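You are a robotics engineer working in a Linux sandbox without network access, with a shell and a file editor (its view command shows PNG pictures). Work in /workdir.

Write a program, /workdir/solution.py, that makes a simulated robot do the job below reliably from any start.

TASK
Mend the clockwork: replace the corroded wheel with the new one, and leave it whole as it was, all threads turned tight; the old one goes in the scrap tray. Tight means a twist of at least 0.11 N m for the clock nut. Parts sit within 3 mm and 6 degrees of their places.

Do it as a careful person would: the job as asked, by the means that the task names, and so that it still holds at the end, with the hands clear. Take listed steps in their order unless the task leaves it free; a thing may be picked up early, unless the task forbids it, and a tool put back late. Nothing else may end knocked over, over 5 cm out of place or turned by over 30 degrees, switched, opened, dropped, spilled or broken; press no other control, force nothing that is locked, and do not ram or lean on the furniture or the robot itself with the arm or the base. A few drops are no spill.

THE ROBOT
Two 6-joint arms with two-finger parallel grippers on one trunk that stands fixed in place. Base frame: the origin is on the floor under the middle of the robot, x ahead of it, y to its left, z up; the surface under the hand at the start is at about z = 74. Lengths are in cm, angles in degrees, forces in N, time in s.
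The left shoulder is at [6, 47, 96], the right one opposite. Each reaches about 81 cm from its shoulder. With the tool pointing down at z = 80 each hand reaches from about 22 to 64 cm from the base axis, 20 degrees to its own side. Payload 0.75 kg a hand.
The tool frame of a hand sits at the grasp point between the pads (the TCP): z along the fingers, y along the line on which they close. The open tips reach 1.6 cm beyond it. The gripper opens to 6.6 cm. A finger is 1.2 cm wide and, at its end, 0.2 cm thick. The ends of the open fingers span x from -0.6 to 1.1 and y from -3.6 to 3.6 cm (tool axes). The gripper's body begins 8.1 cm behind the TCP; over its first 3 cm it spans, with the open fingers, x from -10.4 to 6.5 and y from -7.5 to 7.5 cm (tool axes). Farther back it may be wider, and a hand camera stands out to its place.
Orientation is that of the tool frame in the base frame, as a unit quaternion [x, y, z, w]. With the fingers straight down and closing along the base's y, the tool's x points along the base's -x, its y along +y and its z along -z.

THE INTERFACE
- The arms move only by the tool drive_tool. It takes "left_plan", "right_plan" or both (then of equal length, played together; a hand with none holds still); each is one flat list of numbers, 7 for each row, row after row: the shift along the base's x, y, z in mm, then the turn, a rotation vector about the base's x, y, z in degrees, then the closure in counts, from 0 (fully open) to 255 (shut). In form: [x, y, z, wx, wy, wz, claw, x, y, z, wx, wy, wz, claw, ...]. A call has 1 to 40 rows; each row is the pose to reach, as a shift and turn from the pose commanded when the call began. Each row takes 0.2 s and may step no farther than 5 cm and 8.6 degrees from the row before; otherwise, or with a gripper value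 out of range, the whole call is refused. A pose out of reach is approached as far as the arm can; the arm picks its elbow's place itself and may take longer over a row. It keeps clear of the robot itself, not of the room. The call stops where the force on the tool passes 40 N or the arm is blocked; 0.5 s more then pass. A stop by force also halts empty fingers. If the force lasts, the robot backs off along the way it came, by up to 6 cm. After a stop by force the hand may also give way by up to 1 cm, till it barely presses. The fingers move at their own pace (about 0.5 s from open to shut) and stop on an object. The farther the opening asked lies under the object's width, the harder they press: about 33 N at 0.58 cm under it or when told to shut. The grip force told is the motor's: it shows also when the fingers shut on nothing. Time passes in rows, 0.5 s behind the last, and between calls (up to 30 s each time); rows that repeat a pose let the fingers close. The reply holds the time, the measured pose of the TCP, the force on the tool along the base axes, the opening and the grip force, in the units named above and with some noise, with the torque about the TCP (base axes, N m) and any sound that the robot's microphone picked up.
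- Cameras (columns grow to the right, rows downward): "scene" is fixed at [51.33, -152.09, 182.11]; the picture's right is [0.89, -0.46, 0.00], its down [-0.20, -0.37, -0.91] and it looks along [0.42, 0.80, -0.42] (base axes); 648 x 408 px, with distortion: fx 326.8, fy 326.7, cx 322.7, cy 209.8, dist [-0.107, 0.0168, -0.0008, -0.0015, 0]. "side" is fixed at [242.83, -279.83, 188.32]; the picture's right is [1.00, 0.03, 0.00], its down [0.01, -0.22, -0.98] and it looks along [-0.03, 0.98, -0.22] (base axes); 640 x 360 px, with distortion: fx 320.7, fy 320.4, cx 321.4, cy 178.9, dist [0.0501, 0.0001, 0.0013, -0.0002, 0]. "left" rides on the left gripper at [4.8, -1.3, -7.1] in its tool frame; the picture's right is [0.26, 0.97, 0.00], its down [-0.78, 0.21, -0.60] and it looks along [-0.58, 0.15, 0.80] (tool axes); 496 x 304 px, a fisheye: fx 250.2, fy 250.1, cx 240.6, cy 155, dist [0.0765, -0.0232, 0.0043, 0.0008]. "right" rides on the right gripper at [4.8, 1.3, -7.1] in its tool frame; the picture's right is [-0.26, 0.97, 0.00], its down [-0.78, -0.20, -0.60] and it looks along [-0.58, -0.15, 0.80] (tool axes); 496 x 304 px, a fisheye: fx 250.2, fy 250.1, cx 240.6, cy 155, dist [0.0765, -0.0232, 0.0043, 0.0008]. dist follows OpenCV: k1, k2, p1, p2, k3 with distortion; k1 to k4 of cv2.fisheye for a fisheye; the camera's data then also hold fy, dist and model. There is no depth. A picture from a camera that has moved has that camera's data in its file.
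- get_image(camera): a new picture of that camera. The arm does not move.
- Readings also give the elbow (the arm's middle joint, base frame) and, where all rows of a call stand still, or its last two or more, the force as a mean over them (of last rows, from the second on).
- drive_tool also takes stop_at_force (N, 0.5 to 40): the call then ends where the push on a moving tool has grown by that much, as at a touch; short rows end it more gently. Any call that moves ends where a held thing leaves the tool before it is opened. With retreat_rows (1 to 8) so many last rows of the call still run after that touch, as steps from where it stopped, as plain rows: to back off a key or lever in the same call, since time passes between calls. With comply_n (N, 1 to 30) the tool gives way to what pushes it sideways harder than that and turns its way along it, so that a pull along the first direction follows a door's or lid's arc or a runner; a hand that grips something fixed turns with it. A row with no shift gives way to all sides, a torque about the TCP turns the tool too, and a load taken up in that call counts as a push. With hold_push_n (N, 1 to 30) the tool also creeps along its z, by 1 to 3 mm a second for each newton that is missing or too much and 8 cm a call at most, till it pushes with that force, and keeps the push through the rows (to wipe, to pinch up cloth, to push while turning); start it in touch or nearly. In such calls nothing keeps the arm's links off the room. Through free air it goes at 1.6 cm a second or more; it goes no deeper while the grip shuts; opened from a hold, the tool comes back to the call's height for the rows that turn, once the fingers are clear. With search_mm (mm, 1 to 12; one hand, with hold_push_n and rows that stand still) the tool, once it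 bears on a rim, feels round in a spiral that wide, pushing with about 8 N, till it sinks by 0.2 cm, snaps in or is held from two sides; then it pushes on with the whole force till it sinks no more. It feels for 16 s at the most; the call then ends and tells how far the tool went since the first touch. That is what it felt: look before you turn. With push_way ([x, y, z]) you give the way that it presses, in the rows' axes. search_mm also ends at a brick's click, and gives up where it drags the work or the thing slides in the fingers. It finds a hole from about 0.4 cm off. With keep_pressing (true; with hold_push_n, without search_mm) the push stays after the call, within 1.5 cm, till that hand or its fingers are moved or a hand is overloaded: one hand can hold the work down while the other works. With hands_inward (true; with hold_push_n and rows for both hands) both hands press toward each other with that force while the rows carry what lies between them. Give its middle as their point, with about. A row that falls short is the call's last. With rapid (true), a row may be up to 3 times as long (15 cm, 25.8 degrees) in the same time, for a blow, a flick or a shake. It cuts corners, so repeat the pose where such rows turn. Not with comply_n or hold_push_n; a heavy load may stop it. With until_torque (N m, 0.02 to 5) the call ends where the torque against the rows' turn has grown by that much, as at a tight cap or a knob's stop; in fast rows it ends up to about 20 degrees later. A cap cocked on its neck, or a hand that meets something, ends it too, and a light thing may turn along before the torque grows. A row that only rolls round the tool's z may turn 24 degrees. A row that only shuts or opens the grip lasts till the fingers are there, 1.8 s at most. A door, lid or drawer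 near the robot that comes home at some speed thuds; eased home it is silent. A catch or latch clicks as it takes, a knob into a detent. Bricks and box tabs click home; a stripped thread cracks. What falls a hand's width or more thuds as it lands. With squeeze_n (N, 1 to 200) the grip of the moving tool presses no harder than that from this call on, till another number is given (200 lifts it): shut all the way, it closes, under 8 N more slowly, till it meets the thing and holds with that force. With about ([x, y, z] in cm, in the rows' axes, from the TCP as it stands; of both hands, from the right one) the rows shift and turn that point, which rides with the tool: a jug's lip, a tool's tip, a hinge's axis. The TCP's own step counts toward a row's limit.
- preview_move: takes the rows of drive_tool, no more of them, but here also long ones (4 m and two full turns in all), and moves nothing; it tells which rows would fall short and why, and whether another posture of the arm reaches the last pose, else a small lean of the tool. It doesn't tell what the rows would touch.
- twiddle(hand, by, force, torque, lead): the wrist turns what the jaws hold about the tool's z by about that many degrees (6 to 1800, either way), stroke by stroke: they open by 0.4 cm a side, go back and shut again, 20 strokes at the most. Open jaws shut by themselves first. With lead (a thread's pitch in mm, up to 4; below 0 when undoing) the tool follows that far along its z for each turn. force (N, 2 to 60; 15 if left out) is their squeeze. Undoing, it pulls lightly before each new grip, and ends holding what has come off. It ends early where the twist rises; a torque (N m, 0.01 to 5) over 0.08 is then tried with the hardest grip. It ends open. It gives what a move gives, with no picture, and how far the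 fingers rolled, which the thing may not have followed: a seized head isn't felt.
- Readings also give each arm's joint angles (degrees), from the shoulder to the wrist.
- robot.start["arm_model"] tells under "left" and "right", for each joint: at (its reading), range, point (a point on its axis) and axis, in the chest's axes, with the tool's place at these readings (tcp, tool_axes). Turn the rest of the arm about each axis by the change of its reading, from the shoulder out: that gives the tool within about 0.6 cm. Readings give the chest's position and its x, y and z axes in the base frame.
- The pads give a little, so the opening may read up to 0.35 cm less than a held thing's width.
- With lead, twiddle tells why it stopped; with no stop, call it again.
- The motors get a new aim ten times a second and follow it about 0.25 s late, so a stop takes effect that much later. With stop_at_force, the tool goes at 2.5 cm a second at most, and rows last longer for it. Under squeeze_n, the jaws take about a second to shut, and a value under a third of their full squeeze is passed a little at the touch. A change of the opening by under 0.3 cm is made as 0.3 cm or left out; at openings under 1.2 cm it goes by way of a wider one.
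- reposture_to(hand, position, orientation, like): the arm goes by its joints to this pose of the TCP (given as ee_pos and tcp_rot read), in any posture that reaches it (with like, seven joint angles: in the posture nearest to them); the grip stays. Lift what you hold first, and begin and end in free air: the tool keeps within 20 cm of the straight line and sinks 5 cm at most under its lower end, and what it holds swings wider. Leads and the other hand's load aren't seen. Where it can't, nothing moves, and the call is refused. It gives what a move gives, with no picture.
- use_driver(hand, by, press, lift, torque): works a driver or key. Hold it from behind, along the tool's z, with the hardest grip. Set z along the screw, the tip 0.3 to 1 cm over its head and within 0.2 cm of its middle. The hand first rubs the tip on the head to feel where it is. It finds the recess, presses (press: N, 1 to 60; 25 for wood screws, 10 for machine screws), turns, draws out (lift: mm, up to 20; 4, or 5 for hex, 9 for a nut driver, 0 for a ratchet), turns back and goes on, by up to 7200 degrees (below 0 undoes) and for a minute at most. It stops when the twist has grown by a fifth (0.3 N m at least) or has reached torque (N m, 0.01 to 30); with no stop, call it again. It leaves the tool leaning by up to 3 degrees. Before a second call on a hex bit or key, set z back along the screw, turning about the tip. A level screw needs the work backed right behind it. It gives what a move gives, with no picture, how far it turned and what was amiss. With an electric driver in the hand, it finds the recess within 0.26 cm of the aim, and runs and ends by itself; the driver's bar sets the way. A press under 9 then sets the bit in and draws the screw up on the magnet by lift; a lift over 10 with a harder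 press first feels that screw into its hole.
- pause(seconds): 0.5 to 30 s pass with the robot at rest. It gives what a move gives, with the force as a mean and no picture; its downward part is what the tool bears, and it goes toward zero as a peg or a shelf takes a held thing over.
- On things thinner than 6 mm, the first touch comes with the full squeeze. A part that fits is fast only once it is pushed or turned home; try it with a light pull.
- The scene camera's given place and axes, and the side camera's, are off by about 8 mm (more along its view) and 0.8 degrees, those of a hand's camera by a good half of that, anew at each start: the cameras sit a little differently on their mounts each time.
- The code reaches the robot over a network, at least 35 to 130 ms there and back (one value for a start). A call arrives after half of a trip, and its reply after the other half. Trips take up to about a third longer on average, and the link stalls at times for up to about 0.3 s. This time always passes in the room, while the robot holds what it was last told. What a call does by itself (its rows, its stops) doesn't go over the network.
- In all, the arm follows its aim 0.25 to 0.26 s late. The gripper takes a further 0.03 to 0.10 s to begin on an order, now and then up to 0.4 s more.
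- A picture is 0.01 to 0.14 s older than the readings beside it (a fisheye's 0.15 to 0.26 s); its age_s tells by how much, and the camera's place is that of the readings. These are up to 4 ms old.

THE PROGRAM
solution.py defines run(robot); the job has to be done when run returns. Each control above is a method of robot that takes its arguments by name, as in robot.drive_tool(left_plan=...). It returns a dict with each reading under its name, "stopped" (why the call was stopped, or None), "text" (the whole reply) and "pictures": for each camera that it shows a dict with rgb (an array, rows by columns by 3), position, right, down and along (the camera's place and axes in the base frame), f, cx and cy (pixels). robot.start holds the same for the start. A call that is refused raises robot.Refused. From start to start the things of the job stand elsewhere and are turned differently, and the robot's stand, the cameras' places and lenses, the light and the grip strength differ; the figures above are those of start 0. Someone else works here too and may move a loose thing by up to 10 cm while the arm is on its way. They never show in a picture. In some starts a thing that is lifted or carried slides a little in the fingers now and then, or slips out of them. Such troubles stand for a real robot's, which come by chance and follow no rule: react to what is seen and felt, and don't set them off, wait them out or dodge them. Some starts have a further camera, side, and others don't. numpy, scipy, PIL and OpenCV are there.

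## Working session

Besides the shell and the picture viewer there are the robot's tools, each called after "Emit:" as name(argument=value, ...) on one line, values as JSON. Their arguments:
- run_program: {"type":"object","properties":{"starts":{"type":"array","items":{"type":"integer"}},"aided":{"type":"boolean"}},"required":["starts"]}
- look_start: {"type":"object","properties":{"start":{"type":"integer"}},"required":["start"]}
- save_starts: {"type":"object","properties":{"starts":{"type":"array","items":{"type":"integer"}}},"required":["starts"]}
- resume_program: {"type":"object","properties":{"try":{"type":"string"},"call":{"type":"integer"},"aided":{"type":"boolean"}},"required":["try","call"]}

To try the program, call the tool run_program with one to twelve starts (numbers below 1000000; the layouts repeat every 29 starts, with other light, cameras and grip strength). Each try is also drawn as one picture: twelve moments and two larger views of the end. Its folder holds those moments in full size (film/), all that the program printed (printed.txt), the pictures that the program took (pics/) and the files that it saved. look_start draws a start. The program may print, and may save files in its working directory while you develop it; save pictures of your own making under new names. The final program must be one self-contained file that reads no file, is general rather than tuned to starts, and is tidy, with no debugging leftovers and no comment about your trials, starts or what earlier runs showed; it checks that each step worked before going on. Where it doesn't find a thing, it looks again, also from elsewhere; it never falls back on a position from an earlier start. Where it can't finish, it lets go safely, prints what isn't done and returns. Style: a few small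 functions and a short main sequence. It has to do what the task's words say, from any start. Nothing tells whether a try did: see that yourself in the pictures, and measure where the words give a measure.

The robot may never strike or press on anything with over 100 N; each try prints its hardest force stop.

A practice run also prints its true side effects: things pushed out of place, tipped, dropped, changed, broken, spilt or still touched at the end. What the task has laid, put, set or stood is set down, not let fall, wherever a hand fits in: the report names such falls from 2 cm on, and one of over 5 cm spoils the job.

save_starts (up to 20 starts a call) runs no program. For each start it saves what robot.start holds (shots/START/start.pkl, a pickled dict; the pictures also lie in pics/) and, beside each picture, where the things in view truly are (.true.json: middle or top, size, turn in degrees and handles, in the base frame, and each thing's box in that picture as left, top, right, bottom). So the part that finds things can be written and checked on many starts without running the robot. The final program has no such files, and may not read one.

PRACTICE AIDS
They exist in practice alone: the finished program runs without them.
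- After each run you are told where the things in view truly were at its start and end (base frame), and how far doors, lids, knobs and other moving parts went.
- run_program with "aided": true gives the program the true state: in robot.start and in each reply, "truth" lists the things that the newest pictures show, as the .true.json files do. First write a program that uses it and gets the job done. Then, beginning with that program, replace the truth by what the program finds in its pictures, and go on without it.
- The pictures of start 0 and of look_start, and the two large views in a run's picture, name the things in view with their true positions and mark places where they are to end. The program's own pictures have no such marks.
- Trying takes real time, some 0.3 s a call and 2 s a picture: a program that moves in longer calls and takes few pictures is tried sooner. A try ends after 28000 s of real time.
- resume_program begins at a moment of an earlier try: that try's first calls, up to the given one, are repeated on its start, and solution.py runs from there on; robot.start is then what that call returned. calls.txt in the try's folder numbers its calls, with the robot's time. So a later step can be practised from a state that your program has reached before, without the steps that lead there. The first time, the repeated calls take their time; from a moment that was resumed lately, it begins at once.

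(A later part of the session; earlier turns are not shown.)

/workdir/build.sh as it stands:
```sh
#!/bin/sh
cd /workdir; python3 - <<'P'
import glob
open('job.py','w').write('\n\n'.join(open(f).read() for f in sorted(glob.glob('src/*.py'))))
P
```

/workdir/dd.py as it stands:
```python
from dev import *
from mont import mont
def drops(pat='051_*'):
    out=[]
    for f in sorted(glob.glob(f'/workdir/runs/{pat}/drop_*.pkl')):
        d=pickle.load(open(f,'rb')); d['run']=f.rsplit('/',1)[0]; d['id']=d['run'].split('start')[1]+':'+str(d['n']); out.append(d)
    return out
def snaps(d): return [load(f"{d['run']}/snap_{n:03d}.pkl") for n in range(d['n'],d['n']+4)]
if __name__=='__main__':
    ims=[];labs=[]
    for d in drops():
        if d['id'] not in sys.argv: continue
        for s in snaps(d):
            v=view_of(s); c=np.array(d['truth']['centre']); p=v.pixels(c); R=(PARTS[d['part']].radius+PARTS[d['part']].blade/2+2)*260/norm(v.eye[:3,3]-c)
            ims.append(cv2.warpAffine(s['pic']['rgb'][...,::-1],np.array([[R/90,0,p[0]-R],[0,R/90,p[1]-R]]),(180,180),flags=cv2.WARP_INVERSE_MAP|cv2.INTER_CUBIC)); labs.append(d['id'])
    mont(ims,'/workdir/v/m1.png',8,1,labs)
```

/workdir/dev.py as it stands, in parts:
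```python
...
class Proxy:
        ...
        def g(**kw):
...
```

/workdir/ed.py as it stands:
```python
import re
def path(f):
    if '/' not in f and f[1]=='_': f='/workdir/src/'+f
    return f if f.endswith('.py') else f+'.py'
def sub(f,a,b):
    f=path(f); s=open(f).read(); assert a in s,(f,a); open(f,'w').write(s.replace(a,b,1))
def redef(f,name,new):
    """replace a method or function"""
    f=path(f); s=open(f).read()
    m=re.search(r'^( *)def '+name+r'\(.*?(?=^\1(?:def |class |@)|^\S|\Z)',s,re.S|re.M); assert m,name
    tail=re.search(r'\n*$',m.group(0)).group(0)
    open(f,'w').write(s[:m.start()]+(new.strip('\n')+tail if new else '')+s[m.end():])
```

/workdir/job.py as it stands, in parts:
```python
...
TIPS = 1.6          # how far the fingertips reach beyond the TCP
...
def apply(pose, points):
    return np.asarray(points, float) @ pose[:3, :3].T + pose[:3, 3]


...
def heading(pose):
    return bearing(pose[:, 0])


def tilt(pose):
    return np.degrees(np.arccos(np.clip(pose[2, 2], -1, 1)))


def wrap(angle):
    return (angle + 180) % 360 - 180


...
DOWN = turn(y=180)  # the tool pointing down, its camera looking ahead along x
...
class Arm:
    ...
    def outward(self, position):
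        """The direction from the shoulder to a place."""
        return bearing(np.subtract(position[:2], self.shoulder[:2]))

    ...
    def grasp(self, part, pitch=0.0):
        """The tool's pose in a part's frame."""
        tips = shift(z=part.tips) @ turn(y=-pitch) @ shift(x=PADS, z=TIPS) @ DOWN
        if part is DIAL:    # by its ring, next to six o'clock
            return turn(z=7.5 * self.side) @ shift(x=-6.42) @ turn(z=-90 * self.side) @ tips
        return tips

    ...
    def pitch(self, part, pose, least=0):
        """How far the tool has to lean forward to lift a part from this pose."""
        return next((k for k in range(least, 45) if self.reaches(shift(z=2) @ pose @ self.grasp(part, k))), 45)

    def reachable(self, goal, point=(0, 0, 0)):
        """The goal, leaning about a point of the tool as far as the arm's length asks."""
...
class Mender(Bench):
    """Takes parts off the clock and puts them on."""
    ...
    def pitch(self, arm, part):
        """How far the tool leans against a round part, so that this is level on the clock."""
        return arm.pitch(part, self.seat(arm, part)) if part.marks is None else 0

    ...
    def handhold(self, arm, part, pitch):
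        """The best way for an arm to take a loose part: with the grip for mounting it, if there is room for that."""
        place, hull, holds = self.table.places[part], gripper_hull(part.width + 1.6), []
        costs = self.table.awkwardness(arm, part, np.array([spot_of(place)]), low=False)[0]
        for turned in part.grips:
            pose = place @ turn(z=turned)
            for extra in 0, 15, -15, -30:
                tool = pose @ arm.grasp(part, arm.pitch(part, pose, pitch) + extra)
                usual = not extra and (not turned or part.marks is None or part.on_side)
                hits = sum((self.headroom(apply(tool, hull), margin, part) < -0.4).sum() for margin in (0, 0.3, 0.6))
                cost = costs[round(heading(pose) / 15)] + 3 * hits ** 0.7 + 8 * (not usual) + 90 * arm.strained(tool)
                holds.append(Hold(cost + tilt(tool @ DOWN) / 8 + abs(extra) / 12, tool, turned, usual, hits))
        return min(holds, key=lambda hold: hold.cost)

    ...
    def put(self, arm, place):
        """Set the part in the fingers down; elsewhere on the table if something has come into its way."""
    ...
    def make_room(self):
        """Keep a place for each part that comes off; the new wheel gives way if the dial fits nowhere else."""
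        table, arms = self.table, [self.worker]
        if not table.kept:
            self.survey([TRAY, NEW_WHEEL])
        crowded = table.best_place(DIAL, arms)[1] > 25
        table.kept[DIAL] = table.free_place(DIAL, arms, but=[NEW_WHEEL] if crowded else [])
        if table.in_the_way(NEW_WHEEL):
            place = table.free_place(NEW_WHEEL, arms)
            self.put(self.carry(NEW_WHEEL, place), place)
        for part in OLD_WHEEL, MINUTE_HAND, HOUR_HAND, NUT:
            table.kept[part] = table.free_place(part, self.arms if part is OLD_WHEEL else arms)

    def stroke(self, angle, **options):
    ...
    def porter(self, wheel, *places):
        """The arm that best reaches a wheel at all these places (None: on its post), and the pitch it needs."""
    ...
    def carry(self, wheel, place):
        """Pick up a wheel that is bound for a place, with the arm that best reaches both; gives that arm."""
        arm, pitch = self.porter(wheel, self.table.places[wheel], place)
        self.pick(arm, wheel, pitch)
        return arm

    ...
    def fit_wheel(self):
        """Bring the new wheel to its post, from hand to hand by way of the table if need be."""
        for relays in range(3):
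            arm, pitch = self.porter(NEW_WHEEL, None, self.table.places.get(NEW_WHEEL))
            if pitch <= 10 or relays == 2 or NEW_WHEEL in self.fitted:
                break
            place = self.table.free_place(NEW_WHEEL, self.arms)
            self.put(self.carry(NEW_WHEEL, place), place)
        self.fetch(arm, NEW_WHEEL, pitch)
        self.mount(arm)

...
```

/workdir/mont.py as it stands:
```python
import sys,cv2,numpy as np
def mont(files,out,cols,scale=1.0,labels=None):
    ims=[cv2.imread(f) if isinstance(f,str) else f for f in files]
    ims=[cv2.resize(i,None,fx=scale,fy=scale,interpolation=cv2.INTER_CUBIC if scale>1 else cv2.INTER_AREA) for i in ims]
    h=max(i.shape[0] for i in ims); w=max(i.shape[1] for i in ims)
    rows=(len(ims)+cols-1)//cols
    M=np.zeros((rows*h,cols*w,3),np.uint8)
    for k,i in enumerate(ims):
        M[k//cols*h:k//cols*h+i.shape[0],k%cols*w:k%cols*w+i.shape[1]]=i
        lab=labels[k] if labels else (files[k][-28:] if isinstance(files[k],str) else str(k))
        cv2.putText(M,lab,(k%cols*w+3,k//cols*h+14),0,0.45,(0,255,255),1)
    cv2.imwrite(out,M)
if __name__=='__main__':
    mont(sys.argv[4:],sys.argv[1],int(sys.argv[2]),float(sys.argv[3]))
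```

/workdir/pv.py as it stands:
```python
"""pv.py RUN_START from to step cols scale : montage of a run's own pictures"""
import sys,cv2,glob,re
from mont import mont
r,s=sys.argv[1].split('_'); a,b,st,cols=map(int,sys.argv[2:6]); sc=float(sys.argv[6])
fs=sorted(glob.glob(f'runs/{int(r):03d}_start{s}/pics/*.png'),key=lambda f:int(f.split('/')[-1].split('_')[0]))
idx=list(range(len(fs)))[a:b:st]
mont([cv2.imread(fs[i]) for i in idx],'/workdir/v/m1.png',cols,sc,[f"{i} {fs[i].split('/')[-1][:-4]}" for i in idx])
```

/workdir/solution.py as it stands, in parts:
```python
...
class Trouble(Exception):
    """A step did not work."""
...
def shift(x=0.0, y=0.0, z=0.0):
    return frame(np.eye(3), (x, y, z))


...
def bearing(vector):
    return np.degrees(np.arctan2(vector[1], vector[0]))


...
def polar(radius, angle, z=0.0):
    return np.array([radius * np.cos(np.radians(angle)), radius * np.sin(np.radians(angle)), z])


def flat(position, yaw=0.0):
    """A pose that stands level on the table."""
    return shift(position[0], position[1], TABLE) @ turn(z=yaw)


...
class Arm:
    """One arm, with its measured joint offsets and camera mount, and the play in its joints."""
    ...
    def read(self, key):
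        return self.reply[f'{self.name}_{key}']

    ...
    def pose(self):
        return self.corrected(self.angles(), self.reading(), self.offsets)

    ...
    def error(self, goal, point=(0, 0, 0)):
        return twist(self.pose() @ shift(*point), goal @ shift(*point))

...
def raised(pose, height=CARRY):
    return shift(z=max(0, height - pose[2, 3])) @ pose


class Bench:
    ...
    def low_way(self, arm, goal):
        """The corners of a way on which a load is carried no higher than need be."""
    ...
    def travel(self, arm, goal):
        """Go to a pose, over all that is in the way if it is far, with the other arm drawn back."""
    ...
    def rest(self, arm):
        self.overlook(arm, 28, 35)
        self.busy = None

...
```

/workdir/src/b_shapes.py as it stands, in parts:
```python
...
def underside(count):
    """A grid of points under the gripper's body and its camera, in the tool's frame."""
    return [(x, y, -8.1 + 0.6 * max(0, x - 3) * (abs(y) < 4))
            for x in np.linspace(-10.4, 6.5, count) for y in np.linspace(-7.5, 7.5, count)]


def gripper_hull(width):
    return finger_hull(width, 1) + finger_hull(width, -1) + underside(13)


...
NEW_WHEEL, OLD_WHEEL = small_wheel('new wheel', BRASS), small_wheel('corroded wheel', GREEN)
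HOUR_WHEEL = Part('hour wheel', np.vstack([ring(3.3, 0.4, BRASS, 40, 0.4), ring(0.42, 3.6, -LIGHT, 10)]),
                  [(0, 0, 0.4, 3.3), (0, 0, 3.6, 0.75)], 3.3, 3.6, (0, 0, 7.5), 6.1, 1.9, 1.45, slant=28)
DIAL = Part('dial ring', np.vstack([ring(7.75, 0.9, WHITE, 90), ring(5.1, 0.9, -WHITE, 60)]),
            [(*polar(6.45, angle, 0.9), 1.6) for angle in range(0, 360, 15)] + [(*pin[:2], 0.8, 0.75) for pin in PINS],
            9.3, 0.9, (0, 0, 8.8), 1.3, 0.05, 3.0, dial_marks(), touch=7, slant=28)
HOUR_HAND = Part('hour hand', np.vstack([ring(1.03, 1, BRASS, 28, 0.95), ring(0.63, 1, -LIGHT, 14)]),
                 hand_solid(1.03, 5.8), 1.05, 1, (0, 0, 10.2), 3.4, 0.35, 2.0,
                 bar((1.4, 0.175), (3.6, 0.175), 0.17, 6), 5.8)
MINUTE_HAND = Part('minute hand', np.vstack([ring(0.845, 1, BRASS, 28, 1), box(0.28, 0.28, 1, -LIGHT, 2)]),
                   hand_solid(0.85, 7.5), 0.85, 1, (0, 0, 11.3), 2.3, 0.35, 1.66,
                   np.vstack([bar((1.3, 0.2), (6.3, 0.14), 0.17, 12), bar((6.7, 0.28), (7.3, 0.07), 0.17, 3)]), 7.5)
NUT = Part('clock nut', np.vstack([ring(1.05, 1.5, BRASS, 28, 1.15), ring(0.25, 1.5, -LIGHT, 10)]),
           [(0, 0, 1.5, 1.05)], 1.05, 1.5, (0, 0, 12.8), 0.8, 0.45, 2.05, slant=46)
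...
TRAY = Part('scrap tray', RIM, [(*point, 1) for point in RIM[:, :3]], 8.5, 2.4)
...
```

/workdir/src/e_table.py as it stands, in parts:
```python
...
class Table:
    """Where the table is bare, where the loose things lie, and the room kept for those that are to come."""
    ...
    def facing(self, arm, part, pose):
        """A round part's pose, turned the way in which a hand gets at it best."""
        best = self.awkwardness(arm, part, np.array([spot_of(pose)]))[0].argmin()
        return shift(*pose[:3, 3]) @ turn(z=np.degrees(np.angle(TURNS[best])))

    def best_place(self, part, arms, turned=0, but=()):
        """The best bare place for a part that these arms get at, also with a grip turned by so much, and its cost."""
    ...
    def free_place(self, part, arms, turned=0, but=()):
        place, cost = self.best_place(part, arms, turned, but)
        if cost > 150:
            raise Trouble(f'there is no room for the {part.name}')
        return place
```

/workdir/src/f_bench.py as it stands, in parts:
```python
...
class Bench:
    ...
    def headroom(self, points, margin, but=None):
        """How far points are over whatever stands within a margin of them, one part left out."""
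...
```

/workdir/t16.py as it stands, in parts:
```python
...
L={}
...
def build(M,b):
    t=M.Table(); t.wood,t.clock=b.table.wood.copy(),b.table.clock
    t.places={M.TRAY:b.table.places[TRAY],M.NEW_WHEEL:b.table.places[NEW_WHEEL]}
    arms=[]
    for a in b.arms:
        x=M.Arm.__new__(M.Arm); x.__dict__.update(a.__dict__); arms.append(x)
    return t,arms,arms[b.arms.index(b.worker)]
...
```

```bash
cd /workdir; cat > e2.py <<'E'
from ed import *
sub('g_work','low=False','beside=False')
sub('g_work','''        for part in OLD_WHEEL, MINUTE_HAND, HOUR_HAND, NUT:
            table.kept[part] = table.free_place(part, self.arms if part is OLD_WHEEL else arms)
''','''        table.kept[OLD_WHEEL], _ = table.best_place(OLD_WHEEL, self.arms)    # for handing a wheel over
        for part in MINUTE_HAND, HOUR_HAND, NUT:
            table.kept[part] = table.free_place(part, arms)
''')
sub('g_work','''            place = self.table.free_place(NEW_WHEEL, self.arms)
            self.put(self.carry(NEW_WHEEL, place), place)
        self.fetch''','''            arm, _ = self.porter(NEW_WHEEL, self.table.places[NEW_WHEEL])
            place = self.table.free_place(NEW_WHEEL, [arm] if self.pitch(arm, NEW_WHEEL) <= 10 else self.arms)
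            self.put(self.carry(NEW_WHEEL, place), place)
        self.fetch''')
E
python3 e2.py; ./build.sh; cat > t17.py <<'E'
from t16 import *
def mender(M,b):
    t,arms,w=build(M,b); m=M.Mender.__new__(M.Mender); m.arms=arms; m.worker=w; m.helper=[a for a in arms if a is not w][0]; m.table=t; m.clock=t.clock; m.fitted={M.OLD_WHEEL}
    t.kept[M.DIAL]=t.best_place(M.DIAL,[w])[0]
    for p in M.OLD_WHEEL,M.MINUTE_HAND,M.HOUR_HAND,M.NUT: t.kept[p]=t.best_place(p,arms if p is M.OLD_WHEEL else [w])[0]
    return m
def show(M,m,part,place,arms):
    s=f'({place[0,3]:.0f},{place[1,3]:.0f})'
    n=Mender.__new__(Mender); n.clock=m.clock; n.fitted=set(); n.table=Table()
    for a in arms:
        f=m.table.facing(a,part,place); tool=a.reachable(f@a.grasp(part,a.pitch(part,f)))
        pts=apply(tool,underside(25))
        s+=f' {a.name[0]} roll {wrap(heading(f)-a.outward(f[:3,3])):.0f} tilt {tilt(tool@DOWN):.0f} room {n.headroom(pts,0.5).min():.1f}'
    return s
for k in sorted(L):
    f,b=L[k]; print(k,'clock',b.table.clock[:2,3].round())
    for M in O,job:
        m=mender(M,b); t=m.table; s='    '
        a,p=m.porter(M.OLD_WHEEL,None,t.places[M.TRAY]); s+=f'old {a.name} {p} '
        if p>8: s+=show(M,m,M.OLD_WHEEL,t.best_place(M.OLD_WHEEL,m.arms)[0],m.arms)
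        t.places[M.OLD_WHEEL]=t.places[M.TRAY]
        a,p=m.porter(M.NEW_WHEEL,None,t.places[M.NEW_WHEEL]); s+=f' | new {a.name} {p} '
        if p>8:
            a,_=m.porter(M.NEW_WHEEL,t.places[M.NEW_WHEEL]); arms=[a] if M is job and m.pitch(a,M.NEW_WHEEL)<=10 else m.arms
            s+=show(M,m,M.NEW_WHEEL,t.best_place(M.NEW_WHEEL,arms)[0],arms)
        if M is O or s!=s0: print(s)
        s0=s
E
python3 t17.py
```

```text
0 clock [47. -5.]
    old right 0  | new left 11 (31,-7) l roll 5 tilt 1 room 3.7 r roll 2 tilt 0 room 0.2
1 clock [41. -4.]
    old right 0  | new left 0 
2 clock [45.  8.]
    old right 40 (33,-5) l roll 3 tilt 0 room 3.8 r roll 3 tilt 0 room 3.8 | new left 0 
3 clock [43. -9.]
    old right 0  | new left 12 (32,6) l roll -2 tilt 0 room 0.2 r roll -4 tilt 0 room 3.8
4 clock [44.  8.]
    old left 45 (34,-7) l roll 3 tilt 5 room -0.3 r roll 5 tilt 0 room 0.2 | new left 43 (34,-7) l roll 3 tilt 5 room -0.3 r roll 5 tilt 0 room 0.2
    old left 45 (34,-8) l roll 18 tilt 8 room 2.8 r roll 6 tilt 0 room 0.2 | new left 43 (34,-8) l roll 18 tilt 8 room 2.8 r roll 6 tilt 0 room 0.2
5 clock [46. 10.]
    old left 45 (35,-4) l roll 0 tilt 0 room 3.8 r roll 4 tilt 0 room 0.2 | new left 0 
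6 clock [43. -8.]
    old right 0  | new left 11 (31,6) l roll -1 tilt 0 room 0.2 r roll -5 tilt 0 room 3.8
7 clock [47.  9.]
    old left 45 (34,-4) l roll 1 tilt 0 room 3.8 r roll 3 tilt 0 room 3.8 | new left 0 
8 clock [45. -9.]
    old right 0  | new left 38 (34,5) l roll -4 tilt 0 room 0.2 r roll -2 tilt 0 room 3.8
9 clock [47. -8.]
    old right 5  | new left 30 (34,5) l roll -4 tilt 0 room 3.8 r roll -2 tilt 0 room 3.8
10 clock [42. -4.]
    old right 0  | new left 2 
11 clock [ 41. -11.]
    old right 0  | new right 28 (33,5) l roll -3 tilt 0 room 0.2 r roll -3 tilt 0 room 3.8
12 clock [47.  6.]
    old left 45 (34,-8) l roll 3 tilt 7 room 3.0 r roll 6 tilt 0 room 0.2 | new left 0 
13 clock [ 47. -10.]
    old right 0  | new left 21 (34,5) l roll -4 tilt 0 room 0.2 r roll -2 tilt 0 room 3.8
14 clock [41. -1.]
    old right 0  | new left 0 
15 clock [39. -0.]
    old right 1  | new left 12 (30,-15) l roll -6 tilt 21 room -2.1 r roll 7 tilt 0 room 0.2
    old right 1  | new left 12 (53,29) l roll -69 tilt 0 room 8.2
16 clock [43. -3.]
    old right 0  | new left 0 
17 clock [46. 10.]
    old left 45 (34,-4) l roll 1 tilt 0 room 3.8 r roll 3 tilt 0 room 0.2 | new left 0 
18 clock [ 43. -14.]
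    old right 0  | new right 12 (34,2) l roll -2 tilt 0 room 0.2 r roll -0 tilt 0 room 3.8
19 clock [40. -9.]
    old right 0  | new left 10 (31,7) l roll -2 tilt 0 room 0.2 r roll -5 tilt 1 room 0.1
    old right 0  | new left 10 (43,9) l roll 1 tilt 0 room 3.8
20 clock [ 44. -12.]
    old right 0  | new right 45 (34,4) l roll -3 tilt 0 room 3.8 r roll -1 tilt 0 room 3.8
21 clock [41.  3.]
    old right 14 (30,-9) l roll 7 tilt 5 room 3.2 r roll 2 tilt 0 room 0.2 | new left 0 
    old right 14 (30,-9) l roll 22 tilt 5 room 3.2 r roll 2 tilt 0 room 0.2 | new left 0 
22 clock [48.  6.]
    old left 45 (34,-6) l roll 2 tilt 3 room 3.6 r roll 4 tilt 0 room 0.2 | new left 0 
    old left 45 (34,-5) l roll 2 tilt 0 room 3.8 r roll 4 tilt 0 room 0.2 | new left 0 
23 clock [48.  9.]
    old left 45 (32,-5) l roll 3 tilt 0 room 7.8 r roll 2 tilt 0 room 0.2 | new left 0 
24 clock [39.  0.]
    old right 0  | new left 0 
25 clock [39. -6.]
    old right 0  | new left 0 
26 clock [48. -5.]
    old right 15 (34,6) l roll -4 tilt 0 room 0.2 r roll -2 tilt 2 room 3.7 | new left 11 (34,6) l roll -4 tilt 0 room 0.2 r roll -2 tilt 2 room 3.7
    old right 15 (34,5) l roll -4 tilt 0 room 0.2 r roll -2 tilt 0 room 3.8 | new left 11 (34,5) l roll -4 tilt 0 room 0.2 r roll -2 tilt 0 room 3.8
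27 clock [ 40. -11.]
    old right 0  | new left 12 (31,7) l roll -2 tilt 0 room 0.2 r roll -5 tilt 1 room 3.7
    old right 0  | new left 12 (31,7) l roll -2 tilt 0 room 0.2 r roll 10 tilt 1 room 3.7
28 clock [43.  7.]
    old left 45 (31,-7) l roll 5 tilt 1 room 1.6 r roll 2 tilt 0 room 0.2 | new left 0 
    old left 45 (31,-7) l roll -10 tilt 1 room 0.1 r roll 2 tilt 0 room 0.2 | new left 0 
```

```bash
cd /workdir; sed -e '/^for k in sorted(L)/,$d' t17.py > t18.py; cat >> t18.py <<'E'
def show2(m,part,place,arms):
    s=f'({place[0,3]:.0f},{place[1,3]:.0f})'
    n=Mender.__new__(Mender); n.clock=m.clock; n.fitted={DIAL} if part.radius<2 else set(); n.table=Table()
    for a in arms:
        f=m.table.facing(a,part,place) if part.marks is None else place; tool=a.reachable(f@a.grasp(part,0),(0,0,TIPS))
        pts=apply(tool,gripper_hull(3))
        s+=f' {a.name[0]} roll {wrap(heading(tool@DOWN)-a.outward(f[:3,3])):.0f} tilt {tilt(tool@DOWN):.0f} room {n.headroom(pts[-169:],0.3).min():.1f}'
    return s
for k in 1,10,14,15,16,21,24,25,4,12:
    f,b=L[k]; m=mender(job,b); t=m.table; t.places[OLD_WHEEL]=t.places[TRAY]; del t.places[NEW_WHEEL]; print(k,t.clock[:2,3].round())
    for p in NUT,MINUTE_HAND,HOUR_WHEEL,DIAL:
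        pl,c=t.best_place(p,m.arms); print('   ',p.name,round(c),show2(m,p,pl,m.arms))
E
python3 t18.py
```

```text
1 [41. -4.]
    clock nut 28 (28,10) l roll 89 tilt 0 room 3.6 r roll -9 tilt 5 room 3.2
    minute hand 21 (28,9) l roll 120 tilt 0 room 3.5 r roll -9 tilt 3 room 3.2
    hour wheel 78 (30,13) l roll -5 tilt 0 room 5.1 r roll -8 tilt 14 room 2.9
    dial ring 293 (32,19) l roll -20 tilt 0 room 7.2 r roll 31 tilt 26 room 3.6
10 [42. -4.]
    clock nut 12 (29,8) l roll -61 tilt 0 room 7.6 r roll -7 tilt 1 room 7.5
    minute hand 12 (29,8) l roll 119 tilt 0 room 7.5 r roll -7 tilt 1 room 7.4
    hour wheel 15 (31,7) l roll -2 tilt 0 room 1.5 r roll -5 tilt 1 room 5.0
    dial ring 221 (30,17) l roll 59 tilt 0 room -0.3 r roll 103 tilt 7 room 4.8
14 [41. -1.]
    clock nut 39 (28,11) l roll 104 tilt 0 room 3.6 r roll -9 tilt 8 room 2.7
    minute hand 25 (27,10) l roll 120 tilt 0 room 3.5 r roll -10 tilt 4 room 3.2
    hour wheel 95 (29,14) l roll -5 tilt 0 room 1.5 r roll -10 tilt 16 room 2.6
    dial ring 357 (32,20) l roll -21 tilt 0 room 7.2 r roll 32 tilt 30 room 3.0
15 [39. -0.]
    clock nut 95 (28,-13) l roll 10 tilt 13 room -0.7 r roll -102 tilt 0 room 0.5
    minute hand 79 (27,-12) l roll 11 tilt 10 room -0.0 r roll -119 tilt 0 room 0.5
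    hour wheel 158 (30,-15) l roll 9 tilt 20 room -0.2 r roll 7 tilt 0 room 1.5
    dial ring 438 (31,-21) l roll -31 tilt 32 room 2.5 r roll 21 tilt 0 room 3.2
16 [43. -3.]
    clock nut 11 (29,8) l roll -61 tilt 0 room 3.6 r roll -7 tilt 1 room 3.5
    minute hand 11 (29,8) l roll 119 tilt 0 room 3.5 r roll -7 tilt 1 room 3.4
    hour wheel 30 (30,10) l roll -3 tilt 0 room 5.1 r roll -7 tilt 7 room 4.1
    dial ring 169 (31,16) l roll -31 tilt 0 room 7.2 r roll 15 tilt 21 room 4.6
21 [41.  3.]
    clock nut 24 (28,-9) l roll 24 tilt 2 room 3.5 r roll -105 tilt 0 room 3.6
    minute hand 19 (27,-9) l roll 9 tilt 2 room 7.3 r roll -121 tilt 0 room 7.5
    hour wheel 33 (30,-10) l roll 7 tilt 7 room 4.1 r roll 3 tilt 0 room 1.5
    dial ring 290 (29,-19) l roll -101 tilt 12 room 1.9 r roll -58 tilt 0 room 3.2
24 [39.  0.]
    clock nut 68 (27,-12) l roll 11 tilt 9 room 2.3 r roll -104 tilt 0 room 3.6
    minute hand 56 (26,-12) l roll 11 tilt 9 room 2.5 r roll -120 tilt 0 room 3.5
    hour wheel 146 (28,-16) l roll 11 tilt 20 room 1.8 r roll 5 tilt 0 room 1.5
    dial ring 451 (32,-75) l roll -5 tilt 40 room 1.6 r roll 130 tilt 0 room 7.7
25 [39. -6.]
    clock nut 18 (28,9) l roll 90 tilt 0 room 3.6 r roll -24 tilt 2 room 3.3
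    minute hand 17 (28,9) l roll 105 tilt 0 room 3.5 r roll -24 tilt 2 room 3.2
    hour wheel 21 (30,9) l roll -2 tilt 0 room 1.5 r roll -7 tilt 5 room 1.0
    dial ring 140 (31,15) l roll -31 tilt 0 room 7.2 r roll 15 tilt 18 room 5.1
4 [44.  8.]
    clock nut 12 (32,-6) l roll 19 tilt 0 room 3.6 r roll 77 tilt 0 room 3.6
    minute hand 11 (32,-6) l roll 19 tilt 0 room 3.5 r roll -103 tilt 0 room 3.5
    hour wheel 27 (34,-8) l roll 3 tilt 7 room 2.2 r roll 6 tilt 0 room 5.1
    dial ring 133 (35,-14) l roll -48 tilt 10 room 6.2 r roll 4 tilt 0 room 3.2
12 [47.  6.]
    clock nut 11 (32,-4) l roll 3 tilt 0 room 3.6 r roll 61 tilt 0 room 3.6
    minute hand 11 (32,-4) l roll 3 tilt 0 room 3.5 r roll -119 tilt 0 room 3.5
    hour wheel 37 (34,-9) l roll 3 tilt 9 room 3.9 r roll 6 tilt 0 room 1.5
    dial ring 164 (35,-15) l roll -48 tilt 13 room 5.9 r roll 5 tilt 0 room 3.2
```

```bash
cd /workdir; cat > e3.py <<'E'
from ed import *
redef('f_bench','travel','''    def travel(self, arm, goal):
        """Go to a pose, over all that is in the way if it is far, with the other arm drawn back."""
        if self.busy not in (arm, None):
            self.rest(self.busy)
        self.busy = arm
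        for _ in range(2):
            way, corners = arm.error(goal), []
            if norm(way[:2]) > 3 or norm(way[3:]) > 25:
                corners = self.low_way(arm, goal) if arm.load else [raised(arm.pose()), raised(goal)]
            ahead = (pose for pose in corners if norm(arm.error(pose) / (1, 1, 1, 5, 5, 5)) > 0.6)
            if all(map(arm.move, ahead)) and arm.move(goal):
                return
            away = polar(4, bearing((arm.pose() - self.clock)[:, 3]))   # it may be caught on the clock
            arm.move(shift(*away) @ arm.pose())
        raise Trouble(f'the {arm.name} arm was stopped on its way')
''')
E
python3 e3.py; ./build.sh; cat > x6.py <<'E'
import sys; sys.path.insert(0,'/workdir')
from dev import *
def run(robot):
    p=Proxy(robot); b=Mender(p); b.clock=flat((38.5,1.1),-8); b.busy=b.arms[0]
    m0=Arm.move
    def move(a,g):
        ok=m0(a,g); print('move',g[:3,3],'->',a.pose()[:3,3],ok,a.read('ft_force')); return ok
    Arm.move=move
    b.rest(b.arms[0])
E
cp x6.py solution.py
```

```text
(no output)
```

Emit:
resume_program(try="061_start102", call=650)

```text
start 102: the program ran to its end; ended at 814 s after 5 calls; force stops 0; side effects: none; picture: runs/064_start102/film.png
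truly, at the start (base frame, cm): clock movement middle [38.9, 0.6, 80.8], turned -96.0 degrees; hour wheel middle [38.9, 0.6, 83.3], turned -96.0 degrees; new wheel middle [56.7, 13.2, 74.9], turned 162.0 degrees; dial ring middle [39.6, 0.5, 83.2], turned -96.0 degrees; minute hand middle [42.2, 0.3, 85.8], turned -96.0 degrees; hour hand middle [41.2, 0.4, 84.7], turned -96.0 degrees; clock nut middle [38.9, 0.6, 87.1], turned -96.0 degrees; corroded wheel middle [36.2, 3.8, 81.7], turned -96.0 degrees; scrap tray top [52.0, -46.0, 74.4], turned -90.0 degrees
truly, at the end (base frame, cm): clock movement middle [38.0, 1.8, 80.8], turned -102.0 degrees; new wheel middle [30.0, -14.8, 74.9], turned 175.0 degrees; dial ring middle [34.3, 25.9, 74.4], turned -62.0 degrees; hour hand middle [48.5, 26.7, 74.5], turned -120.0 degrees; corroded wheel middle [52.3, -46.2, 75.3], turned -150.0 degrees; scrap tray top [52.0, -46.0, 74.4], turned -90.0 degrees; scrap tray middle [52.0, -46.0, 75.2], turned -90.0 degrees
   >> drive_tool stopped in row 5 (left hand): the arm was blocked (hand on something outside); the commanded pose is now the measured one
move [ 28.31 -13.03  95.  ] -> [ 25.79 -12.02  75.84] False [-0.3, 0.4, 0.4]
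   >> drive_tool left hand out of reach, approached as far as the arm can: row 2 (row 2: the arm would meet the robot's body; short by 1.8 cm and 0.0 degrees)
move [ 23.01 -14.89  75.84] -> [ 25.92 -12.    75.44] True [-3.7, 11.2, 8.7]
move [ 25.92 -12.    95.  ] -> [ 25.68 -11.48  93.73] True [-0.2, -0.2, -2.6]
move [ 28.  35. 102.] -> [ 28.01  35.03 102.41] True [2.3, -3.1, 2.0]
move [ 28.  35. 102.] -> [ 28.09  35.01 101.57] True [0.7, -0.8, 1.5]
```

```bash
cd /workdir; cp old/solution_061.py solution.py
```

```text
(no output)
```

```bash
cd /workdir; ./build.sh; cp job.py solution.py; cp -r src old/src_065; awk 'length>120' solution.py | wc -l; python3 -m pyflakes solution.py 2>&1 | head; wc -l solution.py; grep -n "low=\|BODY" solution.py
```

```text
0
python3.13: No module named pyflakes
1550 solution.py
691:BODY = np.array(underside(5))
760:        body = ahead[:, None] * (BODY @ (-1, 1j, 0)) / way
761:        leaning = (body.real + 1j * (TIPS - BODY[:, 2])) * np.exp(1j * np.radians(lean))[..., None]     # out and up
771:        room = distance_to(self.standing() | TRUNK, tcp[..., None] + ahead[:, None] * (BODY @ (-1, 1j, 0))).min(-1)
863:        points = apply(pose, np.vstack([apply(arm.held, load), BODY]))
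```

Emit:
run_program(starts=[109,110,111,112,113,114,115,116,120,131,135,137])

```text
start 109: the program ran to its end; ended at 1134 s after 959 calls; force stops 0; side effects: none; picture: runs/065_start109/film.png
truly, at the start (base frame, cm): clock movement middle [48.0, 6.4, 80.8], turned -76.0 degrees; hour wheel middle [48.0, 6.4, 83.3], turned -76.0 degrees; new wheel middle [46.8, 33.2, 74.9], turned 125.0 degrees; dial ring middle [48.7, 6.6, 83.2], turned -76.0 degrees; minute hand middle [51.2, 7.2, 85.8], turned -76.0 degrees; hour hand middle [50.3, 7.0, 84.7], turned -76.0 degrees; clock nut middle [48.0, 6.4, 87.1], turned -76.0 degrees; corroded wheel middle [44.5, 8.6, 81.7], turned -76.0 degrees; scrap tray top [59.6, -16.9, 74.4], turned 174.0 degrees; scrap tray middle [59.6, -16.9, 75.2], turned 174.0 degrees
truly, at the end (base frame, cm): clock movement middle [48.0, 6.4, 80.8], turned -76.0 degrees; hour wheel middle [48.1, 6.4, 83.3], turned -75.0 degrees; new wheel middle [44.5, 8.6, 81.7], turned 109.0 degrees; dial ring middle [48.7, 6.5, 83.2], turned -76.0 degrees; minute hand middle [51.3, 7.1, 85.8], turned -78.0 degrees; hour hand middle [50.3, 6.9, 84.7], turned -78.0 degrees; clock nut middle [48.0, 6.4, 87.1], turned -57.0 degrees; corroded wheel middle [59.8, -16.8, 75.3], turned -88.0 degrees; scrap tray top [59.6, -16.9, 74.4], turned 174.0 degrees; scrap tray middle [59.6, -16.9, 75.2], turned 174.0 degrees
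The clock is mended.

start 110: the program ran to its end; ended at 713 s after 501 calls; force stops 0; side effects: none; picture: runs/065_start110/film.png
truly, at the start (base frame, cm): clock movement middle [48.2, 9.3, 80.8], turned -85.0 degrees; hour wheel middle [48.2, 9.3, 83.3], turned -85.0 degrees; new wheel middle [54.4, 33.5, 74.9], turned -20.0 degrees; dial ring middle [48.8, 9.4, 83.2], turned -85.0 degrees; clock nut middle [48.2, 9.3, 87.1], turned -85.0 degrees; corroded wheel middle [44.9, 12.0, 81.7], turned -85.0 degrees; scrap tray top [52.0, -36.0, 74.4], turned -90.0 degrees; scrap tray middle [52.0, -36.0, 75.2], turned -90.0 degrees; leaflet middle [74.1, 24.5, 87.3], turned 90.0 degrees
truly, at the end (base frame, cm): clock movement middle [48.2, 9.3, 80.8], turned -85.0 degrees; hour wheel middle [40.4, 21.4, 77.3], turned -95.0 degrees; new wheel middle [54.4, 33.5, 74.9], turned -20.0 degrees; dial ring middle [37.6, 32.5, 74.4], turned -47.0 degrees; minute hand middle [30.0, 12.2, 74.5], turned 179.0 degrees; hour hand middle [50.6, 40.2, 74.5], turned -91.0 degrees; clock nut middle [32.2, 1.0, 74.7], turned -74.0 degrees; corroded wheel middle [44.9, 12.0, 81.7], turned -85.0 degrees; scrap tray top [52.0, -36.0, 74.4], turned -90.0 degrees; scrap tray middle [52.0, -36.0, 75.2], turned -90.0 degrees
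Stopped: the hour wheel was not found. Not done: take off the nut, the hands, the dial and the hour wheel; put the corroded wheel in the tray; fit the new wheel; put the front back and tighten the nut; set the minute hand to twelve.

start 111: the program ran to its end; ended at 2006 s after 1512 calls; force stops 0; side effects: none; picture: runs/065_start111/film.png
truly, at the start (base frame, cm): clock movement middle [39.0, 0.0, 80.8], turned -89.0 degrees; hour wheel middle [39.0, 0.0, 83.3], turned -89.0 degrees; new wheel middle [38.6, 21.3, 74.9], turned 87.0 degrees; dial ring middle [39.6, 0.1, 83.2], turned -89.0 degrees; minute hand middle [42.3, 0.1, 85.8], turned -89.0 degrees; hour hand middle [41.3, 0.1, 84.7], turned -89.0 degrees; clock nut middle [39.0, 0.0, 87.1], turned -89.0 degrees; corroded wheel middle [35.9, 3.0, 81.7], turned -89.0 degrees; scrap tray top [42.0, -36.0, 74.4], turned -90.0 degrees; scrap tray middle [42.0, -36.0, 75.2], turned -90.0 degrees; leaflet middle [64.4, -30.5, 87.3], turned -92.0 degrees; leaflet middle [64.1, 24.5, 87.3], turned 90.0 degrees
truly, at the end (base frame, cm): clock movement middle [39.0, 0.0, 80.8], turned -89.0 degrees; hour wheel middle [39.0, 0.0, 83.3], turned -102.0 degrees; new wheel middle [36.0, 2.9, 81.7], turned 90.0 degrees; dial ring middle [39.6, 0.1, 83.2], turned -89.0 degrees; minute hand middle [42.3, 0.0, 85.8], turned -91.0 degrees; hour hand middle [41.3, 0.1, 84.7], turned -89.0 degrees; clock nut middle [39.0, 0.0, 87.1], turned -68.0 degrees; corroded wheel middle [42.2, -36.0, 75.3], turned 149.0 degrees; scrap tray top [42.0, -36.0, 74.4], turned -90.0 degrees; scrap tray middle [42.0, -36.0, 75.2], turned -90.0 degrees; leaflet middle [64.4, -30.5, 87.3], turned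 -92.0 degrees; leaflet middle [64.1, 24.5, 87.3], turned 90.0 degrees
The clock is mended.

start 112: the program ran to its end; ended at 1205 s after 995 calls; force stops 0; side effects: none; picture: runs/065_start112/film.png
truly, at the start (base frame, cm): clock movement middle [39.0, -6.3, 80.8], turned -82.0 degrees; hour wheel middle [39.0, -6.3, 83.3], turned -82.0 degrees; new wheel middle [40.3, 12.5, 74.9], turned -164.0 degrees; dial ring middle [39.7, -6.2, 83.2], turned -82.0 degrees; minute hand middle [42.3, -5.9, 85.8], turned -82.0 degrees; hour hand middle [41.3, -6.0, 84.7], turned -82.0 degrees; clock nut middle [39.0, -6.3, 87.1], turned -82.0 degrees; corroded wheel middle [35.7, -3.8, 81.7], turned -82.0 degrees; scrap tray top [47.0, -46.0, 74.4], turned -90.0 degrees
truly, at the end (base frame, cm): clock movement middle [39.0, -6.3, 80.8], turned -82.0 degrees; hour wheel middle [39.1, -6.3, 83.3], turned -76.0 degrees; new wheel middle [35.7, -3.8, 81.7], turned -155.0 degrees; dial ring middle [39.7, -6.2, 83.2], turned -82.0 degrees; minute hand middle [42.3, -5.9, 85.8], turned -82.0 degrees; hour hand middle [41.4, -6.1, 84.7], turned -84.0 degrees; clock nut middle [39.0, -6.3, 87.1], turned -77.0 degrees; corroded wheel middle [47.1, -46.1, 75.3], turned 75.0 degrees; scrap tray top [47.0, -46.0, 74.4], turned -90.0 degrees; scrap tray middle [47.0, -46.0, 75.2], turned -90.0 degrees; leaflet middle [68.3, -40.3, 87.3], turned -95.0 degrees
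The clock is mended.

start 113: the program ran to its end; ended at 1663 s after 1319 calls; force stops 0; side effects: none; picture: runs/065_start113/film.png
truly, at the start (base frame, cm): clock movement middle [47.0, -5.9, 80.8], turned -106.0 degrees; hour wheel middle [47.0, -5.9, 83.3], turned -106.0 degrees; new wheel middle [53.4, 34.7, 74.9], turned -32.0 degrees; dial ring middle [47.7, -6.1, 83.2], turned -106.0 degrees; minute hand middle [50.2, -6.8, 85.8], turned -106.0 degrees; hour hand middle [49.3, -6.5, 84.7], turned -106.0 degrees; clock nut middle [47.0, -5.9, 87.1], turned -106.0 degrees; corroded wheel middle [45.0, -2.2, 81.7], turned -106.0 degrees; scrap tray top [57.0, -31.0, 74.4], turned -90.0 degrees; scrap tray middle [57.0, -31.0, 75.2], turned -90.0 degrees
truly, at the end (base frame, cm): clock movement middle [47.0, -5.9, 80.8], turned -106.0 degrees; hour wheel middle [47.0, -5.9, 83.3], turned -117.0 degrees; new wheel middle [45.0, -2.3, 81.7], turned -73.0 degrees; dial ring middle [47.7, -6.1, 83.2], turned -106.0 degrees; minute hand middle [50.1, -6.9, 85.8], turned -108.0 degrees; hour hand middle [49.3, -6.5, 84.7], turned -105.0 degrees; clock nut middle [47.0, -5.9, 87.1], turned 74.0 degrees; corroded wheel middle [57.3, -31.2, 75.3], turned -148.0 degrees; scrap tray top [57.0, -31.0, 74.4], turned -90.0 degrees; scrap tray middle [57.0, -31.0, 75.2], turned -90.0 degrees
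truly, parts that move: wool winder cone turns from 0 (shut) to 360 (open) degrees: 0 at the start, 0 to 0 on the way, 0 at the end
The clock is mended.

start 114: the program ran to its end; ended at 1301 s after 1091 calls; force stops 0; side effects: none; picture: runs/065_start114/film.png
truly, at the start (base frame, cm): clock movement middle [40.6, -10.4, 80.8], turned -110.0 degrees; hour wheel middle [40.6, -10.4, 83.3], turned -110.0 degrees; new wheel middle [34.0, 12.7, 74.9], turned -108.0 degrees; dial ring middle [41.3, -10.6, 83.2], turned -110.0 degrees; minute hand middle [43.7, -11.5, 85.8], turned -110.0 degrees; hour hand middle [42.8, -11.2, 84.7], turned -110.0 degrees; clock nut middle [40.6, -10.4, 87.1], turned -110.0 degrees; corroded wheel middle [38.9, -6.6, 81.7], turned -110.0 degrees; scrap tray top [47.0, -51.0, 74.4], turned -90.0 degrees; scrap tray middle [47.0, -51.0, 75.2], turned -90.0 degrees
truly, at the end (base frame, cm): clock movement middle [40.6, -10.4, 80.8], turned -110.0 degrees; hour wheel middle [40.7, -10.4, 83.3], turned -118.0 degrees; new wheel middle [38.9, -6.6, 81.7], turned -67.0 degrees; dial ring middle [41.3, -10.6, 83.2], turned -110.0 degrees; minute hand middle [43.7, -11.6, 85.8], turned -110.0 degrees; hour hand middle [42.8, -11.2, 84.7], turned -110.0 degrees; clock nut middle [40.6, -10.4, 87.1], turned -114.0 degrees; corroded wheel middle [47.2, -50.8, 75.3], turned 60.0 degrees; scrap tray top [47.0, -51.0, 74.4], turned -90.0 degrees; scrap tray middle [47.0, -51.0, 75.2], turned -90.0 degrees
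The clock is mended.

start 115: the program ran to its end; ended at 1138 s after 953 calls; force stops 0; side effects: none; picture: runs/065_start115/film.png
truly, at the start (base frame, cm): clock movement middle [42.4, 6.5, 80.8], turned -110.0 degrees; hour wheel middle [42.4, 6.5, 83.3], turned -110.0 degrees; new wheel middle [53.5, 33.5, 74.9], turned -44.0 degrees; dial ring middle [43.0, 6.3, 83.2], turned -110.0 degrees; minute hand middle [45.5, 5.4, 85.8], turned -110.0 degrees; hour hand middle [44.5, 5.7, 84.7], turned -110.0 degrees; clock nut middle [42.4, 6.5, 87.1], turned -110.0 degrees; corroded wheel middle [40.6, 10.3, 81.7], turned -110.0 degrees; scrap tray top [52.0, -36.0, 74.4], turned -90.0 degrees
truly, at the end (base frame, cm): clock movement middle [42.3, 6.5, 80.8], turned -110.0 degrees; hour wheel middle [42.4, 6.5, 83.3], turned -103.0 degrees; new wheel middle [40.6, 10.3, 81.7], turned -19.0 degrees; dial ring middle [43.0, 6.2, 83.2], turned -110.0 degrees; minute hand middle [45.4, 5.3, 85.8], turned -111.0 degrees; hour hand middle [44.5, 5.7, 84.7], turned -110.0 degrees; clock nut middle [42.3, 6.5, 87.1], turned -105.0 degrees; corroded wheel middle [52.3, -35.8, 75.3], turned -101.0 degrees; scrap tray top [52.0, -36.0, 74.4], turned -90.0 degrees; scrap tray middle [52.0, -36.0, 75.2], turned -90.0 degrees
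The clock is mended.

start 116: the program ran to its end; ended at 1116 s after 998 calls; force stops 0; side effects: none; picture: runs/065_start116/film.png
truly, at the start (base frame, cm): clock movement middle [46.3, -5.0, 80.8], turned -74.0 degrees; hour wheel middle [46.3, -5.0, 83.3], turned -74.0 degrees; new wheel middle [53.9, 20.1, 74.9], turned 165.0 degrees; dial ring middle [47.0, -4.8, 83.2], turned -74.0 degrees; corroded wheel middle [42.6, -2.9, 81.7], turned -74.0 degrees; scrap tray top [52.0, -36.0, 74.4], turned -90.0 degrees; scrap tray middle [52.0, -36.0, 75.2], turned -90.0 degrees
truly, at the end (base frame, cm): clock movement middle [46.3, -5.0, 80.8], turned -74.0 degrees; hour wheel middle [46.3, -5.0, 83.3], turned -79.0 degrees; new wheel middle [42.6, -2.9, 81.7], turned 107.0 degrees; dial ring middle [47.0, -4.8, 83.2], turned -74.0 degrees; minute hand middle [49.5, -4.2, 85.8], turned -76.0 degrees; corroded wheel middle [52.0, -36.0, 75.3], turned 50.0 degrees; scrap tray top [52.0, -36.0, 74.4], turned -90.0 degrees; scrap tray middle [52.0, -36.0, 75.2], turned -90.0 degrees
The clock is mended.

start 120: the program ran to its end; ended at 2656 s after 1868 calls; force stops 0; side effects: none; picture: runs/065_start120/film.png
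truly, at the start (base frame, cm): clock movement middle [44.1, 7.9, 80.8], turned -95.0 degrees; hour wheel middle [44.1, 7.9, 83.3], turned -95.0 degrees; new wheel middle [50.2, -10.3, 74.9], turned 84.0 degrees; dial ring middle [44.8, 7.9, 83.2], turned -95.0 degrees; minute hand middle [47.4, 7.6, 85.8], turned -95.0 degrees; hour hand middle [46.5, 7.7, 84.7], turned -95.0 degrees; clock nut middle [44.1, 7.9, 87.1], turned -95.0 degrees; corroded wheel middle [41.4, 11.1, 81.7], turned -95.0 degrees; scrap tray top [57.0, -41.0, 74.4], turned -90.0 degrees
truly, at the end (base frame, cm): clock movement middle [44.1, 7.9, 80.8], turned -95.0 degrees; hour wheel middle [44.1, 7.9, 83.3], turned -98.0 degrees; new wheel middle [41.4, 11.1, 81.7], turned 109.0 degrees; dial ring middle [44.8, 7.8, 83.2], turned -95.0 degrees; minute hand middle [47.4, 7.6, 85.8], turned -96.0 degrees; hour hand middle [46.5, 7.7, 84.7], turned -95.0 degrees; clock nut middle [44.1, 7.9, 87.1], turned -118.0 degrees; corroded wheel middle [57.3, -41.0, 75.3], turned -148.0 degrees; scrap tray top [57.0, -41.0, 74.4], turned -90.0 degrees; scrap tray middle [57.0, -41.0, 75.2], turned -90.0 degrees
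The clock is mended.

start 131: the program ran to its end; ended at 1218 s after 1046 calls; force stops 0; side effects: none; picture: runs/065_start131/film.png
truly, at the start (base frame, cm): clock movement middle [38.9, 0.6, 80.8], turned -96.0 degrees; hour wheel middle [38.9, 0.6, 83.3], turned -96.0 degrees; new wheel middle [56.7, 13.2, 74.9], turned 162.0 degrees; dial ring middle [39.6, 0.5, 83.2], turned -96.0 degrees; minute hand middle [42.2, 0.3, 85.8], turned -96.0 degrees; hour hand middle [41.2, 0.4, 84.7], turned -96.0 degrees; clock nut middle [38.9, 0.6, 87.1], turned -96.0 degrees; corroded wheel middle [36.2, 3.8, 81.7], turned -96.0 degrees; scrap tray top [52.0, -46.0, 74.4], turned -90.0 degrees
truly, at the end (base frame, cm): clock movement middle [38.9, 0.6, 80.8], turned -96.0 degrees; hour wheel middle [38.9, 0.5, 83.3], turned -92.0 degrees; new wheel middle [36.3, 3.8, 81.7], turned -160.0 degrees; dial ring middle [39.6, 0.5, 83.2], turned -96.0 degrees; minute hand middle [42.2, 0.1, 85.8], turned -97.0 degrees; hour hand middle [41.2, 0.3, 84.7], turned -97.0 degrees; clock nut middle [38.9, 0.6, 87.1], turned -79.0 degrees; corroded wheel middle [52.5, -46.0, 75.3], turned -152.0 degrees; scrap tray top [52.0, -46.0, 74.4], turned -90.0 degrees; scrap tray middle [52.0, -46.0, 75.2], turned -90.0 degrees
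The clock is mended.

start 135: the program ran to its end; ended at 1221 s after 965 calls; force stops 0; side effects: none; picture: runs/065_start135/film.png
truly, at the start (base frame, cm): clock movement middle [40.5, -9.2, 80.8], turned -86.0 degrees; hour wheel middle [40.5, -9.2, 83.3], turned -86.0 degrees; new wheel middle [40.4, 31.4, 74.9], turned 178.0 degrees; dial ring middle [41.2, -9.1, 83.2], turned -86.0 degrees; minute hand middle [43.8, -8.9, 85.8], turned -86.0 degrees; hour hand middle [42.9, -9.0, 84.7], turned -86.0 degrees; clock nut middle [40.5, -9.2, 87.1], turned -86.0 degrees; corroded wheel middle [37.4, -6.4, 81.7], turned -86.0 degrees; scrap tray top [47.0, -46.0, 74.4], turned -90.0 degrees; scrap tray middle [47.0, -46.0, 75.2], turned -90.0 degrees
truly, at the end (base frame, cm): clock movement middle [40.5, -9.1, 80.8], turned -86.0 degrees; hour wheel middle [40.6, -9.1, 83.3], turned -80.0 degrees; new wheel middle [37.4, -6.4, 81.7], turned 166.0 degrees; dial ring middle [41.2, -9.1, 83.2], turned -86.0 degrees; minute hand middle [43.8, -9.1, 85.8], turned -88.0 degrees; hour hand middle [42.9, -9.0, 84.7], turned -86.0 degrees; clock nut middle [40.5, -9.1, 87.1], turned -77.0 degrees; corroded wheel middle [47.3, -46.1, 75.3], turned -134.0 degrees; scrap tray top [47.0, -46.0, 74.4], turned -90.0 degrees; scrap tray middle [47.0, -46.0, 75.2], turned -90.0 degrees; leaflet middle [64.3, -48.9, 87.3], turned -89.0 degrees
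The clock is mended.

start 137: the program ran to its end; ended at 2038 s after 1282 calls; force stops 0; side effects: none; picture: runs/065_start137/film.png
truly, at the start (base frame, cm): clock movement middle [40.4, 3.3, 80.8], turned -62.0 degrees; hour wheel middle [40.4, 3.3, 83.3], turned -62.0 degrees; new wheel middle [43.2, 30.7, 74.9], turned 128.0 degrees; dial ring middle [41.0, 3.6, 83.2], turned -62.0 degrees; minute hand middle [43.3, 4.8, 85.8], turned -62.0 degrees; hour hand middle [42.4, 4.4, 84.7], turned -62.0 degrees; clock nut middle [40.4, 3.3, 87.1], turned -62.0 degrees; corroded wheel middle [36.4, 4.5, 81.7], turned -62.0 degrees; scrap tray top [47.0, -41.0, 74.4], turned -90.0 degrees; scrap tray middle [47.0, -41.0, 75.2], turned -90.0 degrees; leaflet middle [68.5, -29.1, 87.3], turned -91.0 degrees
truly, at the end (base frame, cm): clock movement middle [40.4, 3.3, 80.8], turned -62.0 degrees; hour wheel middle [40.4, 3.2, 83.3], turned -69.0 degrees; new wheel middle [36.4, 4.4, 81.7], turned 143.0 degrees; dial ring middle [41.0, 3.6, 83.2], turned -62.0 degrees; minute hand middle [43.3, 4.8, 85.8], turned -62.0 degrees; hour hand middle [42.5, 4.2, 84.7], turned -65.0 degrees; clock nut middle [40.4, 3.3, 87.1], turned -37.0 degrees; corroded wheel middle [47.2, -41.1, 75.3], turned -118.0 degrees; scrap tray top [47.0, -41.0, 74.4], turned -90.0 degrees; scrap tray middle [47.0, -41.0, 75.2], turned -90.0 degrees
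The clock is mended.
```

```bash
cd /workdir; cmp solution.py job.py && cp solution.py old/solution_065.py; for s in 109 110 111 112 113 114 115 116 120 131 135 137; do echo $s $(tail -1 runs/065_start$s/calls.txt) $(ls runs/065_start$s/pics | grep -c png); done; python3 pv.py 65_110 26 74 1 8 0.47
```

```text
109 959 1134.2 s drive_tool 83
110 501 712.9 s drive_tool 63
111 1512 2005.5 s drive_tool 141
112 995 1204.7 s drive_tool 88
113 1319 1662.8 s drive_tool 111
114 1091 1300.8 s drive_tool 103
115 953 1138.2 s drive_tool 81
116 998 1116.4 s drive_tool 84
120 1868 2655.5 s drive_tool 182
131 1046 1217.6 s drive_tool 85
135 965 1220.7 s drive_tool 89
137 1282 2038.1 s drive_tool 139
```

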